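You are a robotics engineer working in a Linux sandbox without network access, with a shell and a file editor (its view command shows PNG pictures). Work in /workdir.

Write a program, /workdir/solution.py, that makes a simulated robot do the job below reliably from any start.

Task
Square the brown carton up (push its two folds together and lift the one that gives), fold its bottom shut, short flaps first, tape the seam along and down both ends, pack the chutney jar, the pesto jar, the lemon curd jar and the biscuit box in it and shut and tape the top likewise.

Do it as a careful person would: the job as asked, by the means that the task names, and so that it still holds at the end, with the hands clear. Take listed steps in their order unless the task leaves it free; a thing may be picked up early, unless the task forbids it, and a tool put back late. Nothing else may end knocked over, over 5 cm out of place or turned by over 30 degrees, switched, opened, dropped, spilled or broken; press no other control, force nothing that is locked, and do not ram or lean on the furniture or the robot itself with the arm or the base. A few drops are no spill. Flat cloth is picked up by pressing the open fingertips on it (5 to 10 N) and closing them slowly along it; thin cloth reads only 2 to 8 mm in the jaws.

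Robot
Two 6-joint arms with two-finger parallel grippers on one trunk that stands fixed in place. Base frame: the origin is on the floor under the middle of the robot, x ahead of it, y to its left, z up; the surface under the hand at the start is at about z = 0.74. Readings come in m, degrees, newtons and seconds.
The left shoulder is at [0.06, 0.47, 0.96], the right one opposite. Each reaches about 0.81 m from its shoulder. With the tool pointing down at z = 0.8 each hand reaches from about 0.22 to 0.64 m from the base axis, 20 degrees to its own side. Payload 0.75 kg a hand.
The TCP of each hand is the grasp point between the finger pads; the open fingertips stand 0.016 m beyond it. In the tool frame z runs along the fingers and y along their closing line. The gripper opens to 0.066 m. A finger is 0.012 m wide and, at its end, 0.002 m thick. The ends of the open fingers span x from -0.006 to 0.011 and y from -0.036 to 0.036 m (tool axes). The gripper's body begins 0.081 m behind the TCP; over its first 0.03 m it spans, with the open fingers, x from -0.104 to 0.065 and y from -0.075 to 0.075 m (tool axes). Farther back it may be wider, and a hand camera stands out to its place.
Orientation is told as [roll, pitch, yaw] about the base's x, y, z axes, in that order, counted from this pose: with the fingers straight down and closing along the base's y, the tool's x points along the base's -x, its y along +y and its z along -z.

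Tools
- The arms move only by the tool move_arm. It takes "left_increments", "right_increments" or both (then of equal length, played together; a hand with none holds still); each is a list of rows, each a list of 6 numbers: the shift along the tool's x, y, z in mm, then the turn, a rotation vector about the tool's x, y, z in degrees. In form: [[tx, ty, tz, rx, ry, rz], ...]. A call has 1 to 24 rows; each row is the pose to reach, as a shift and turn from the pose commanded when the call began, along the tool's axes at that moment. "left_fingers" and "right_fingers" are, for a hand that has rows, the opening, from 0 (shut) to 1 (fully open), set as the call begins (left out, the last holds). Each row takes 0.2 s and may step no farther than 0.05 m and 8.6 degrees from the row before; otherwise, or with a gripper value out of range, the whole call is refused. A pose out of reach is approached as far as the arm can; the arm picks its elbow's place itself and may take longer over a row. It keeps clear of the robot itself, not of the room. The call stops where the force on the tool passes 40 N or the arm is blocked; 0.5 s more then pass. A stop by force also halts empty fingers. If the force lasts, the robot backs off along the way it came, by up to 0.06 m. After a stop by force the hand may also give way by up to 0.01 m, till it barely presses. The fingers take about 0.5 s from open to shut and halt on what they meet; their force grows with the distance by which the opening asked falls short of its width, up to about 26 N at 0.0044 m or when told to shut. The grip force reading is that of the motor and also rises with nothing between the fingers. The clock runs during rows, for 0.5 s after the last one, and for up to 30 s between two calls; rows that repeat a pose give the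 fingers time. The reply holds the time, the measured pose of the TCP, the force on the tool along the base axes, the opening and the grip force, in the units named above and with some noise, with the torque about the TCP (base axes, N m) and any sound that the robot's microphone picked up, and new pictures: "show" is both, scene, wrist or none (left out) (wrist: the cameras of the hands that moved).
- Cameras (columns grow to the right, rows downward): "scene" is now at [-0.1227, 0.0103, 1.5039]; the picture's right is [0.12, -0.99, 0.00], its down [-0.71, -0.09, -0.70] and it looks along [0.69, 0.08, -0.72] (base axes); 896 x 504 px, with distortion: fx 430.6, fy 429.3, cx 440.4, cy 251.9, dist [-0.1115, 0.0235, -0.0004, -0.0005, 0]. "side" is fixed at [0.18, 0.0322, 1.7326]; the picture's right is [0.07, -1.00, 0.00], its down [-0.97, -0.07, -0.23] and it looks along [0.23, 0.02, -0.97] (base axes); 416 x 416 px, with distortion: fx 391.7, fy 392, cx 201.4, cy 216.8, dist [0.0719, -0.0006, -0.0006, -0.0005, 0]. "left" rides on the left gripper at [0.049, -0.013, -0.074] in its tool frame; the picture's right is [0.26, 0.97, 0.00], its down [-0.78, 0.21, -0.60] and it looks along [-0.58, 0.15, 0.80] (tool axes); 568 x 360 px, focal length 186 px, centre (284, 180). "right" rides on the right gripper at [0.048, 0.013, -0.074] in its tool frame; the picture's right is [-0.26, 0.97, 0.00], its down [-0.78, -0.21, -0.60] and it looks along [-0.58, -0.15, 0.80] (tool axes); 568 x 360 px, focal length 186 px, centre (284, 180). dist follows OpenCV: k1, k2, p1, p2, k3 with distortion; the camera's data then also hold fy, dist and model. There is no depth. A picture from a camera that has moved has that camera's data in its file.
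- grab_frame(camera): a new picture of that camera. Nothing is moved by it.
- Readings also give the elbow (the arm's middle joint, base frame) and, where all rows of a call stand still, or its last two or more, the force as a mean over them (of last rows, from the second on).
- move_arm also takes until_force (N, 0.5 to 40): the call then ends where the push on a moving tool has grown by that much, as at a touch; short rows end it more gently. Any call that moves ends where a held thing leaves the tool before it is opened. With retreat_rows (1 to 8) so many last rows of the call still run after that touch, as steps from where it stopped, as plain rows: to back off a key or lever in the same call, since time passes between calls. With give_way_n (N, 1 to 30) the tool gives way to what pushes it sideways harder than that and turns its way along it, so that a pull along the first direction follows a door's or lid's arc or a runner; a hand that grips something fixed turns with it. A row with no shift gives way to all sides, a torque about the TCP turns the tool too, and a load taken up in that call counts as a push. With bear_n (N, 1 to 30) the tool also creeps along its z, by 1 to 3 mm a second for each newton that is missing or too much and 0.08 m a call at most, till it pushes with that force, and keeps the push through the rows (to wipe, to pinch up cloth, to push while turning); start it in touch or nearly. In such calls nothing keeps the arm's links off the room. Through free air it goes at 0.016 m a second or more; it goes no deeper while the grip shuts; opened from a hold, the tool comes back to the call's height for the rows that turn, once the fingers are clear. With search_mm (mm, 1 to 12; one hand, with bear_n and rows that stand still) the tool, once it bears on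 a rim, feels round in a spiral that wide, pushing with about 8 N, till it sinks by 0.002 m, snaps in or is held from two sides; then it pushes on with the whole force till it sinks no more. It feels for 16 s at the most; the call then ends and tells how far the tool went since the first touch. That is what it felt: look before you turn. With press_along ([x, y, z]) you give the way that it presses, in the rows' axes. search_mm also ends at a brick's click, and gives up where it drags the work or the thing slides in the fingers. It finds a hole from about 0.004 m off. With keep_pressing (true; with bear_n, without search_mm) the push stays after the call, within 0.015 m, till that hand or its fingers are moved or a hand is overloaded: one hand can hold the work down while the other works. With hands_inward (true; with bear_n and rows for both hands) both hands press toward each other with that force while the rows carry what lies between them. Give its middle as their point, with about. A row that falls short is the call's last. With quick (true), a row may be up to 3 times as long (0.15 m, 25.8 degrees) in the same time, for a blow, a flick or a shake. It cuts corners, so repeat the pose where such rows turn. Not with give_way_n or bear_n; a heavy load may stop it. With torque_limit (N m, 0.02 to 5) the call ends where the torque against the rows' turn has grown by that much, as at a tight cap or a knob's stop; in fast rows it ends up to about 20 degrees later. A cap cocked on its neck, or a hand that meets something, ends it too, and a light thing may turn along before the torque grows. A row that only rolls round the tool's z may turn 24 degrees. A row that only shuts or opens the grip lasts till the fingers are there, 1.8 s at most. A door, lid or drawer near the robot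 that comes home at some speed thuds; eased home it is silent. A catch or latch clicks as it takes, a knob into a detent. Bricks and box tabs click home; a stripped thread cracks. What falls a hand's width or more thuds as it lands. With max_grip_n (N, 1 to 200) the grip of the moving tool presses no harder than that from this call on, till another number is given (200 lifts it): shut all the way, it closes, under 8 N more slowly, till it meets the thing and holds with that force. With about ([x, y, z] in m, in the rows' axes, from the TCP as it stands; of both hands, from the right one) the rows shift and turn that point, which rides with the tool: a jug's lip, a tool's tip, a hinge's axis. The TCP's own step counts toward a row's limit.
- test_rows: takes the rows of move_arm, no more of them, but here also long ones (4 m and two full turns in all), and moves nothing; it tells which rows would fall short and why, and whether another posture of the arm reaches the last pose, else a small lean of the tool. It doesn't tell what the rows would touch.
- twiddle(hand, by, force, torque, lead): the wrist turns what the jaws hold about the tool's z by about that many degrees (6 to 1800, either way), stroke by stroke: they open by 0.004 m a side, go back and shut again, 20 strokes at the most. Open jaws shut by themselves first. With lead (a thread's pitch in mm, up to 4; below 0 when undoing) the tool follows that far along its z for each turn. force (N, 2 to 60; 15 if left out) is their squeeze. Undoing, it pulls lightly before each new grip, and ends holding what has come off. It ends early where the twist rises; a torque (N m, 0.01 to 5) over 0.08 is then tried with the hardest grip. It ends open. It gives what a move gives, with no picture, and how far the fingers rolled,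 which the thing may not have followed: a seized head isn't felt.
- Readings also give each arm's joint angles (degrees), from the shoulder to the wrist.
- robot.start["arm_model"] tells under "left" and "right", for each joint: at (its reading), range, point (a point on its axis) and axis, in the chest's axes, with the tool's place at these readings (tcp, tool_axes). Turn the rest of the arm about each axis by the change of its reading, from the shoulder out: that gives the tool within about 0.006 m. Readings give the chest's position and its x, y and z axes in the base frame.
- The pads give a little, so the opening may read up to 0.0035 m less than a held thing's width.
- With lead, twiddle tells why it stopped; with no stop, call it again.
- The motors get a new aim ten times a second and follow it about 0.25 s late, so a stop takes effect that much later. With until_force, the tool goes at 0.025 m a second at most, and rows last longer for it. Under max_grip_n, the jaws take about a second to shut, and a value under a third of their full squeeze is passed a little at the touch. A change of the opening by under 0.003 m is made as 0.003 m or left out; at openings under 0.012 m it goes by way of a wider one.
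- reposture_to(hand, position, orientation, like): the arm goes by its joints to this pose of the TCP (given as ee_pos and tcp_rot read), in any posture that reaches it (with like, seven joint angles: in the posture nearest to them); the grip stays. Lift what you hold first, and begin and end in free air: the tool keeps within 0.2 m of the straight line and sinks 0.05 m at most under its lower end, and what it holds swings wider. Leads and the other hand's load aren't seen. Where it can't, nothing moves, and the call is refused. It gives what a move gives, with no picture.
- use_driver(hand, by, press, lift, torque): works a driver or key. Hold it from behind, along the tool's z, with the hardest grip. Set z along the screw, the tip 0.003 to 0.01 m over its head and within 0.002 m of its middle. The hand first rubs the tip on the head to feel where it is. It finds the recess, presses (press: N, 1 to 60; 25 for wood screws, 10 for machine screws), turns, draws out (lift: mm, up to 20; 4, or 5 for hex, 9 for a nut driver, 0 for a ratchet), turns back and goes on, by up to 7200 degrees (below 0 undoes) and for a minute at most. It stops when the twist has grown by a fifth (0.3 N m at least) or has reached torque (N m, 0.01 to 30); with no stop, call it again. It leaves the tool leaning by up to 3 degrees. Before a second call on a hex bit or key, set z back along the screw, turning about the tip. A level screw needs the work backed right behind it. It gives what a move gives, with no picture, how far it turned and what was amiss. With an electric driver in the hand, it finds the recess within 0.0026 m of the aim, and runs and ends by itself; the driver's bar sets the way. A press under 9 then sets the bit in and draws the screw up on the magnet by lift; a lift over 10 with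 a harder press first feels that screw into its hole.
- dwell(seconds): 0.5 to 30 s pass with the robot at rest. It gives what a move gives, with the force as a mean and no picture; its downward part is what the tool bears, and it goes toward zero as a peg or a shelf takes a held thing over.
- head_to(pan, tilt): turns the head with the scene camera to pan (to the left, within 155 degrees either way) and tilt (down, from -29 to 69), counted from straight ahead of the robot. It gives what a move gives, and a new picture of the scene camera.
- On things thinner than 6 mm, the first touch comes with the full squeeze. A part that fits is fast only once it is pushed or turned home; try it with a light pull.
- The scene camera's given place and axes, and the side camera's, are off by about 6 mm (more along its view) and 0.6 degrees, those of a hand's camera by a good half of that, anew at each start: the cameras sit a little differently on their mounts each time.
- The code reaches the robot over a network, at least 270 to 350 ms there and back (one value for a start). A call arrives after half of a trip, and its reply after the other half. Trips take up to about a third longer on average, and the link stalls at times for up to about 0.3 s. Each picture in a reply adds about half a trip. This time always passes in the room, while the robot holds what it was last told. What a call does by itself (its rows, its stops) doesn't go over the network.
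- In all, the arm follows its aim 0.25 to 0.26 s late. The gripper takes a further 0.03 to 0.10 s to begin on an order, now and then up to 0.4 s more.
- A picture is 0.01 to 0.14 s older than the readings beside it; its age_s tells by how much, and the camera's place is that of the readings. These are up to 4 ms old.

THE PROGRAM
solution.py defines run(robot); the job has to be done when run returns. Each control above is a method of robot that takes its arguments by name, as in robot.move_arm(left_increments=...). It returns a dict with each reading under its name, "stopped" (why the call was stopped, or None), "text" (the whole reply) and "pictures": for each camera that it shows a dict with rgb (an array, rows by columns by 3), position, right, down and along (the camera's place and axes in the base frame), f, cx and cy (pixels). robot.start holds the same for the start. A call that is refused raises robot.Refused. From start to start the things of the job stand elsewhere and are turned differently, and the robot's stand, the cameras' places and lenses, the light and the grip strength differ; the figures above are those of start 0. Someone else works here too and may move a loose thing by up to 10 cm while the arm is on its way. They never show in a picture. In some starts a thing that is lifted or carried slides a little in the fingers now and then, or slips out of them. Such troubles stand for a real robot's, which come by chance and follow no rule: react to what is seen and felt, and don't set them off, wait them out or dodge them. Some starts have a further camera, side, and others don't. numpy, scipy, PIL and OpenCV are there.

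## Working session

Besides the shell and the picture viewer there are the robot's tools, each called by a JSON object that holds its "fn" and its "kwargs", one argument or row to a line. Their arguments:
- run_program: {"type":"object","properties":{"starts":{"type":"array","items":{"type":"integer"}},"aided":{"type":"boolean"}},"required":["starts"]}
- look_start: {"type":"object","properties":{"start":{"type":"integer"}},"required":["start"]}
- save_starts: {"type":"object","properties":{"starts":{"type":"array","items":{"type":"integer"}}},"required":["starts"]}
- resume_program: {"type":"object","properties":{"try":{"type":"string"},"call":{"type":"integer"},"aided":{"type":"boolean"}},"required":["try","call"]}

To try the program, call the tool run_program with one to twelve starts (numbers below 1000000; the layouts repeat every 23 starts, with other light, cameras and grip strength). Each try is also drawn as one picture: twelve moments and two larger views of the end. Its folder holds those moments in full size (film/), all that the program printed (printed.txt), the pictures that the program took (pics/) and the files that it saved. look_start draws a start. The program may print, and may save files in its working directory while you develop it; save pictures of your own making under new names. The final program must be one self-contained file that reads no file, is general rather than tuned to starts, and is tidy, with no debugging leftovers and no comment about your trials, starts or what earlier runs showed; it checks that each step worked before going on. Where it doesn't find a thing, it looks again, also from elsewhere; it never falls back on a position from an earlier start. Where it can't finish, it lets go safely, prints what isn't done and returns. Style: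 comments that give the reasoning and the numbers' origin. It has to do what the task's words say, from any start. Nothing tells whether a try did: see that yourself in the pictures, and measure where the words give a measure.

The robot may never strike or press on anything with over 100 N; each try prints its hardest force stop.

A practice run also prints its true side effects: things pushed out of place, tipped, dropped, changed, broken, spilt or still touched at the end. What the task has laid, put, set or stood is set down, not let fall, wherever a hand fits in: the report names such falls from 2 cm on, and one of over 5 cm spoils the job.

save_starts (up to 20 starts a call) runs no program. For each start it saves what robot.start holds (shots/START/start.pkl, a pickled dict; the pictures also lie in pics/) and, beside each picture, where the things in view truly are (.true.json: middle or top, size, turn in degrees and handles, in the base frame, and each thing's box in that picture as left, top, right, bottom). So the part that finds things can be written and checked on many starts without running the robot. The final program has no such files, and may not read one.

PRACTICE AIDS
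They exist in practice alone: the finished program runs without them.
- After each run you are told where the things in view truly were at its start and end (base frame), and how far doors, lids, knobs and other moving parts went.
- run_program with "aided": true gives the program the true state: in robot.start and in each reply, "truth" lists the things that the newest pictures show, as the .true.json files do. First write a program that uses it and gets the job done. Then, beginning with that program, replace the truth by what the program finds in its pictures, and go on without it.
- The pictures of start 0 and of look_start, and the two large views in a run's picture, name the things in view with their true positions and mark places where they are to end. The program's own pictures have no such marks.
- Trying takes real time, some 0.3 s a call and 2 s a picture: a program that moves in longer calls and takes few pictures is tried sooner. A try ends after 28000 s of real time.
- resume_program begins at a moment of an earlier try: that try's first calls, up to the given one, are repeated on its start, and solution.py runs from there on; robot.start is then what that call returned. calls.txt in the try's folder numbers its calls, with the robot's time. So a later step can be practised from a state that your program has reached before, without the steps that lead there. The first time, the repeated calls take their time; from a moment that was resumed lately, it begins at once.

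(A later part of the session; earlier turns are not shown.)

View /workdir/v/m.png

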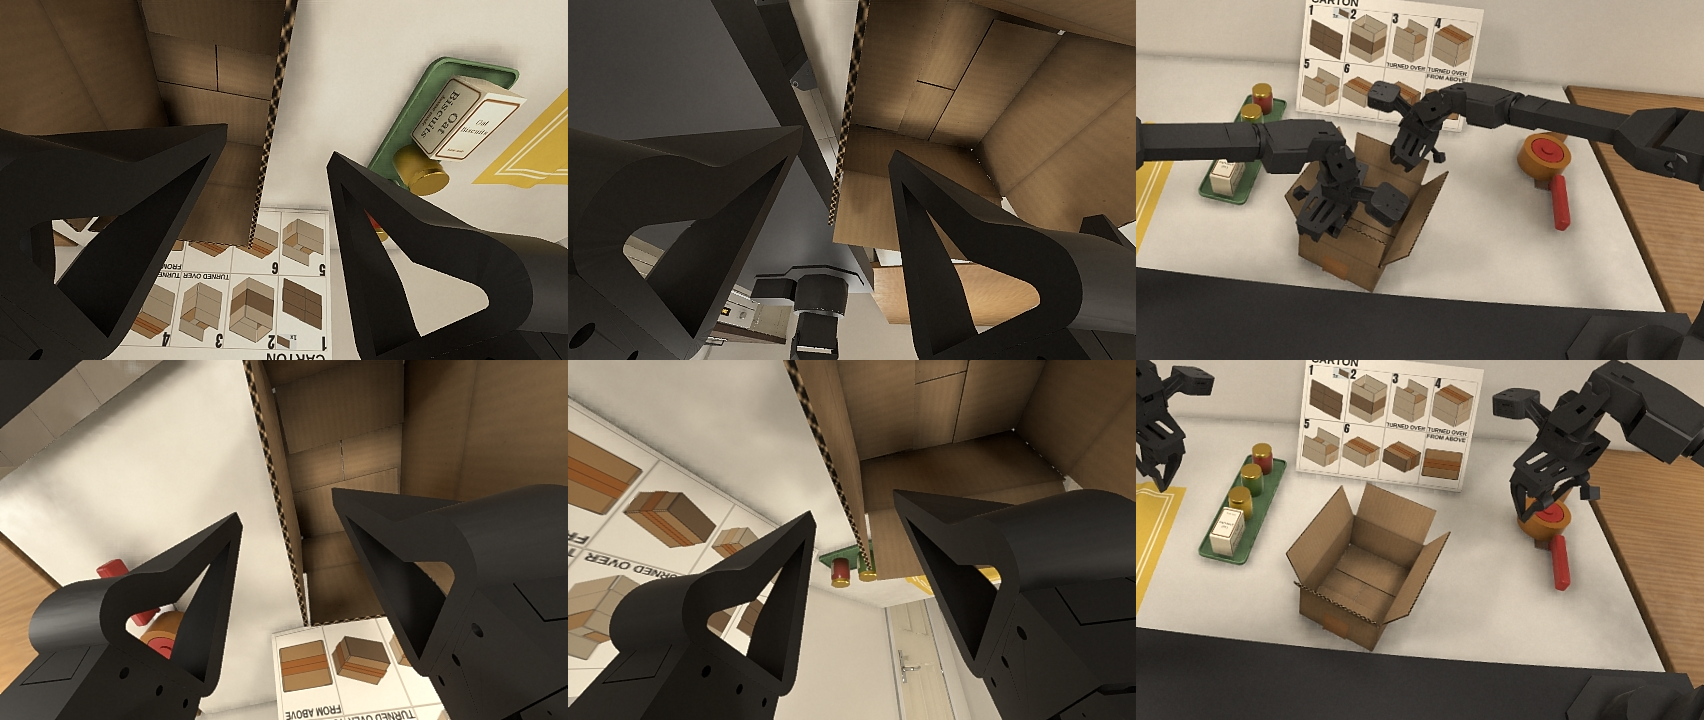

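```bash
cd /workdir && ls && ls dev src && wc -l src/*.py dev/*.py
```

```text
L
__pycache__
dev
mk.sh
pics
runs
shots
solution.py
src
start0
v
dev:
an1.py
an2.py
an3.py
an4.py
an5.py
cal.py
cam.py
dry.py
e1.py
e10.py
e11.py
e12.py
e13.py
e14.py
e15.py
e2.py
e3.py
e4.py
e5.py
e6.py
e7.py
e8.py
e9.py
gun0.py
hooks.py
lay.py
lib.py
mont.py
p1.py
p1r.py
p2.py
p3.py
p4.py
pack.py
q1.py
q2.py
q3.py
q4.py
q5.py
q6.py
q7.py
q8.py
q9.py
r1.py
r2.py
r3.py
r4.py
t.py
zone.py

src:
a_core.py
c_square.py
d_flaps.py
  299 src/a_core.py
  161 src/c_square.py
   42 src/d_flaps.py
   14 dev/an1.py
   24 dev/an2.py
   28 dev/an3.py
   17 dev/an4.py
   22 dev/an5.py
   19 dev/cal.py
   19 dev/cam.py
  109 dev/dry.py
   23 dev/e1.py
   26 dev/e10.py
   16 dev/e11.py
   17 dev/e12.py
   17 dev/e13.py
   18 dev/e14.py
   10 dev/e15.py
   20 dev/e2.py
   16 dev/e3.py
   10 dev/e4.py
   12 dev/e5.py
   33 dev/e6.py
   23 dev/e7.py
   19 dev/e8.py
   21 dev/e9.py
   19 dev/gun0.py
   73 dev/hooks.py
   27 dev/lay.py
  137 dev/lib.py
   23 dev/mont.py
    6 dev/p1.py
    4 dev/p1r.py
   15 dev/p2.py
   15 dev/p3.py
   18 dev/p4.py
   71 dev/pack.py
   10 dev/q1.py
   24 dev/q2.py
   29 dev/q3.py
   15 dev/q4.py
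   25 dev/q5.py
   22 dev/q6.py
    7 dev/q7.py
   26 dev/q8.py
   11 dev/q9.py
   24 dev/r1.py
   25 dev/r2.py
   17 dev/r3.py
   27 dev/r4.py
    6 dev/t.py
   24 dev/zone.py
 1735 total
```

```bash
cd /workdir && cat src/a_core.py
```

```text
import warnings

import cv2
import numpy as np
from scipy import ndimage, optimize
from scipy.spatial.transform import Rotation

warnings.filterwarnings("ignore", message="Gimbal lock")


class Failed(Exception):
    """A step did not work and cannot be repeated to any purpose."""


# ----------------------------------------------------------------------------
# Geometry.  A pose is a pair (position, rotation matrix) in the base frame.
# ----------------------------------------------------------------------------
X, Y, Z = np.eye(3)
FINGERS_DOWN = np.diag([-1.0, 1.0, -1.0])


def vec(*parts):
    return np.array(parts, float)


def unit(v):
    return np.asarray(v, float) / np.linalg.norm(v)


def flat(v):
    return np.asarray(v, float) * (1, 1, 0)


def heading(degrees):
    return vec(np.cos(np.radians(degrees)), np.sin(np.radians(degrees)), 0)


def bearing(v):
    return float(np.degrees(np.arctan2(v[1], v[0])))


def wrap(degrees, period=360):
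    return (degrees + period / 2) % period - period / 2


def turn(axis, degrees):
    return Rotation.from_rotvec(unit(axis) * np.radians(degrees)).as_matrix()


def rotvec(matrix):
    return np.degrees(Rotation.from_matrix(matrix).as_rotvec())


def tool_axes(along, back):
    """Tool frame whose fingers point `along` and whose x (the camera's side) is nearest to `back`."""
    z = unit(along)
    x = unit(back - (back @ z) * z)
    return np.column_stack([x, np.cross(z, x), z])


def leaning(toward, tilt):
    """Fingers `tilt` degrees up from straight down toward a level direction, camera below."""
    s, c = np.sin(np.radians(tilt)), np.cos(np.radians(tilt))
    return tool_axes(toward * s - Z * c, -toward * c - Z * s)


TIP = 0.016  # the fingertips stand this far beyond the TCP


def tips_at(point, axes):
    return point - axes[:, 2] * TIP, axes


# ----------------------------------------------------------------------------
# The arms.  Link lengths and joint ranges are those of robot.start["arm_model"].
# ----------------------------------------------------------------------------
UPPER_ARM = vec(0.05955, 0, 0.3)
FOREARM, HAND = 0.3, 0.1998
RANGES = np.array([[-175, 175], [-104, 70], [2, 178], [-175, 175], [-105, 126], [-175, 175]], float)
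STIFFNESS = vec(84, 265, 240, 64, 120, 20)  # N m / rad, from the force readings while pressing


class Arm:
    """Kinematics of one arm, and the command that brings its soft joints to a wanted pose."""

    def __init__(self, name):
        self.name = name
        self.sign = 1 if name == "right" else -1
        self.shoulder = vec(0.06, -0.47 * self.sign, 0.96)
        self.nose = Z * TIP  # the point that pushes, in the tool's frame

    def read(self, reply):
        name = self.name
        axes = Rotation.from_euler("xyz", reply[name + "_tcp_rot"], degrees=True).as_matrix()
        self.pose = vec(*reply[name + "_ee_pos"]), axes @ FINGERS_DOWN
        self.joints = np.delete(vec(*reply[name + "_joint angles"]), 2)
        self.force = vec(*reply[name + "_wrist_force"])
        self.gap = reply[name + "_finger_gap"]

    def take_stock(self):
        """After a stop the robot's command is the measured pose."""
        self.goal = self.sent = self.pose
        self.goal_joints = self.joints
        self.lean = np.zeros(6)
        self.trim = np.zeros(6)
        self.push = np.zeros(3)

    def chain(self, q):
        """Elbow, wrist and tool pose at these joint angles."""
        axes = turn(Z, self.sign * q[0]) @ turn(Y, q[1])
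        elbow = self.shoulder + axes @ UPPER_ARM
        axes = axes @ turn(Y, q[2] - 90)
        wrist = elbow + axes[:, 0] * FOREARM
        axes = axes @ turn(X, self.sign * q[3]) @ turn(Y, q[4]) @ turn(X, self.sign * q[5])
        return elbow, wrist, (wrist + axes[:, 0] * HAND, axes[:, ::-1] * (-1, 1, 1))

    def postures(self, pose):
        """The two elbow-up solutions (wrist plain, wrist flipped), or none when out of reach."""
        position, axes = pose
        wrist = position - axes[:, 2] * HAND - self.shoulder
        upper, span, out = np.linalg.norm(UPPER_ARM), np.linalg.norm(wrist), np.hypot(*wrist[:2])
        cosine = (upper ** 2 + span ** 2 - FOREARM ** 2) / (2 * upper * span)
        if abs(cosine) > 1:
            return []
        rise = np.arctan2(wrist[2], out) + np.arccos(cosine)
        slope = np.degrees(np.arctan2(wrist[2] - upper * np.sin(rise), out - upper * np.cos(rise)))
        shoulder = 90 - np.degrees(rise + np.arctan2(UPPER_ARM[0], UPPER_ARM[2]))
        forearm = turn(Z, bearing(wrist)) @ turn(Y, -slope)
        a, b, c = Rotation.from_matrix(forearm.T @ (axes * (-1, 1, 1))[:, ::-1]).as_euler("XYX", degrees=True)
        arm = self.sign * bearing(wrist), shoulder, 90 - slope - shoulder
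        return [vec(*arm, self.sign * a, b, self.sign * c),
                vec(*arm, wrap(self.sign * a + 180), -b, wrap(self.sign * c + 180))]

    def nearest(self, pose, q):
        """The posture that a continuous motion from q takes; rolls may run past their ranges."""
        found = [q + wrap(p - q) for p in self.postures(pose)]
        return min(found, key=lambda p: np.abs(p - q).sum()) if found else None

    def aim(self, pose, fade=True):
        """Make `pose` the goal and return the command for it: goal plus sag plus friction lag."""
        q = self.nearest(pose, self.goal_joints)
        if q is None or room(q) < 0:
            raise Failed(f"the {self.name} arm cannot reach {np.round(pose[0], 3)}")
        self.lean = np.clip(self.lean + (q - self.goal_joints) / 0.2, -1, 1)
        if fade:  # a correction only holds near the place where it was measured
            self.trim = self.trim * np.exp(-np.linalg.norm(pose[0] - self.goal[0]) / 0.15)
        self.goal, self.goal_joints = pose, q
        # Fitted to the joint readings in free air: gravity pulls shoulder and elbow down, and a moving
        # joint trails by its friction, which in the shoulder grows with the hand's lever (degrees).
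        lever = np.linalg.norm(flat(pose[0] - pose[1][:, 2] * HAND * 0.6 - self.shoulder))
        sag = vec(0, 2.75 * lever - 0.25, 0.5, 0, 0, 0)
        friction = vec(0.15, 1.8 * lever - 0.05, 0.53, 0.2, 0.22, 0.22)
        give = self.give(q, self.push) if self.push.any() else 0
        return self.chain(np.clip(q - sag + self.lean * friction + self.trim + give, *RANGES.T))[2]

    def give(self, q, force):
        """By how many degrees the joints must be sent past q to press with this force."""
        tips = [pose[0] + pose[1] @ self.nose for *_, pose in map(self.chain, [q, *(q + np.eye(6) * 0.1)])]
        return np.degrees((tips[1:] - tips[0]) @ force / np.radians(0.1) / STIFFNESS)

    @property
    def lag(self):
        """How far the tool has stayed behind its goal: about 2 mm in free air, more against a thing."""
        return self.goal[0] - self.pose[0]

    @property
    def tips(self):
        return self.pose[0] + self.pose[1][:, 2] * TIP

    def shifted(self, by):
        return self.goal[0] + by, self.goal[1]


def room(q):
    """Degrees left to the nearest joint limit."""
    return float(np.minimum(q - RANGES[:, 0], RANGES[:, 1] - q).min())


def between(start, end, count):
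    swing = Rotation.from_matrix(start[1].T @ end[1]).as_rotvec()
    return [(start[0] + (end[0] - start[0]) * t, start[1] @ Rotation.from_rotvec(swing * t).as_matrix())
            for t in np.arange(1, count + 1) / count]


def increment(base, pose):
    return [*map(float, base[1].T @ (pose[0] - base[0]) * 1000), *map(float, rotvec(base[1].T @ pose[1]))]


class Body:
    """Both arms, moved by poses in the base frame."""

    def __init__(self, robot):
        self.robot = robot
        self.left, self.right = self.arms = Arm("left"), Arm("right")
        for arm in self.arms:
            arm.read(robot.start)
            arm.take_stock()

    def call(self, name, **arguments):
        reply = getattr(self.robot, name)(**arguments)
        if "left_ee_pos" in reply:
            for arm in self.arms:
                arm.read(reply)
        return reply

    def reposture(self, arm, q):
        """Go to these joint angles by the robot's own planner, which also makes the command known."""
        arm.goal_joints, arm.lean, arm.trim = q, np.zeros(6), np.zeros(6)
        position, axes = arm.sent = arm.aim(arm.chain(q)[2])
        self.call("reposture_to", hand=arm.name, position=position.tolist(), like=np.insert(q, 2, 0).tolist(),
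                  orientation=Rotation.from_matrix(axes @ FINGERS_DOWN).as_euler("xyz", degrees=True).tolist())

    def move(self, paths, step=0.03, swing=6.0, fingers=None, push=None, rest=0, **options):
        """Play {arm: pose or list of poses} together.  Returns why the robot stopped, or None.

        step (m) and swing (degrees) limit a row of 0.2 s; rest adds rows that stand still;
        push is {arm: force} that the fingertips are to exert from the first of the poses on.
        """
        fingers, push = fingers or {}, push or {}
        paths = {arm: [path] if isinstance(path, tuple) else list(path) for arm, path in paths.items()}
        for arm in (*fingers, *push):
            paths.setdefault(arm, [arm.goal])
        rows = {arm: [] for arm in paths}
        for i in range(max(map(len, paths.values()))):
            ends = {arm: path[min(i, len(path) - 1)] for arm, path in paths.items()}
            gains = {arm: push.get(arm, arm.push) - arm.push for arm in paths}
            count = int(np.ceil(max(max(np.linalg.norm(end[0] - arm.goal[0]) / step, np.linalg.norm(gains[arm]) / 4,
                                        np.linalg.norm(rotvec(arm.goal[1].T @ end[1])) / swing, 1)
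                                    for arm, end in ends.items()) - 1e-6))
            for arm, end in ends.items():
                for pose in between(arm.goal, end, count):
                    arm.push = arm.push + gains[arm] / count
                    rows[arm].append(arm.aim(pose))
        return self.send({arm: poses + poses[-1:] * rest for arm, poses in rows.items()}, fingers, **options)

    def send(self, commands, fingers=None, **options):
        """Send {arm: commanded poses}, with rows added where a step is over the robot's limit."""
        rows = {arm: [arm.sent] for arm in commands}
        for poses in zip(*commands.values()):
            steps = [increment(rows[arm][-1], pose) for arm, pose in zip(rows, poses)]
            count = 1 + int(max(max(np.linalg.norm(step[:3]) / 49, np.linalg.norm(step[3:]) / 8.4) for step in steps))
            for arm, pose in zip(rows, poses):
                rows[arm] += between(rows[arm][-1], pose, count)
        for first in range(1, len(next(iter(rows.values()))), 24):
            arguments = dict(options)
            for arm, poses in rows.items():
                batch = poses[first:first + 24]
                arguments[arm.name + "_increments"] = [increment(arm.sent, pose) for pose in batch]
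                arm.sent = batch[-1]
                if fingers and arm in fingers and first == 1:
                    arguments[arm.name + "_fingers"] = float(fingers[arm])
            reply = self.call("move_arm", **arguments)
            stopped = reply["stopped"] or ("out of reach" if "out of reach" in reply["text"] else None)
            if stopped:
                for arm in rows:
                    arm.take_stock()
                return stopped
        return None

    def settle(self, *arms):
        """In free air: take out what the readings show to be left of the error."""
        rows = {}
        for arm in arms:
            error = arm.goal_joints - arm.nearest(arm.pose, arm.goal_joints)
            error[3:] *= abs(arm.goal_joints[4]) > 12  # a straight wrist's rolls are ill-defined
            lean = np.clip(arm.lean + error / 0.2, -1, 1)
            arm.lean, arm.trim = lean, np.clip(arm.trim + 0.8 * error, -2.5, 2.5)
            rows[arm] = [arm.aim(arm.goal)]
        return self.send(rows)

    def place(self, paths, **options):
        """Move through free air and settle."""
        return self.move(paths, **options) or self.settle(*paths)

    def grip(self, fingers, **options):
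        return self.move({}, fingers=fingers, rest=3, **options)

    def travel(self, targets, **options):
        """Go by the joints to {arm: joint angles}; the caller sees to it that the way is free."""
        count = max(np.max(np.abs(q - arm.goal_joints) / (3.5, 3, 4, 5, 4, 6)) for arm, q in targets.items())
        shares = np.linspace(0, 1, int(count) + 2)[1:]
        return self.move({arm: [arm.chain(arm.goal_joints + (q - arm.goal_joints) * t)[2] for t in shares]
                          for arm, q in targets.items()}, step=0.045, swing=7.5, **options)

    def feel(self, ways, reach, lag=0.004, step=0.004):
        """Advance {arm: direction} in steps till each arm trails by `lag`, so touches something.

        The force readings carry up to 15 N of friction, while the pose readings are steady.
        Returns the arms that touched within `reach`.
        """
        ways, touched = dict(ways), []
        for _ in range(int(np.ceil(reach / step))):
            stopped = self.move({arm: arm.shifted(way * step) for arm, way in ways.items()})
            for arm in [arm for arm, way in ways.items() if stopped or arm.lag @ way > lag]:
                touched.append(arm)
                del ways[arm]
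            if not ways:
                break
        return touched
```

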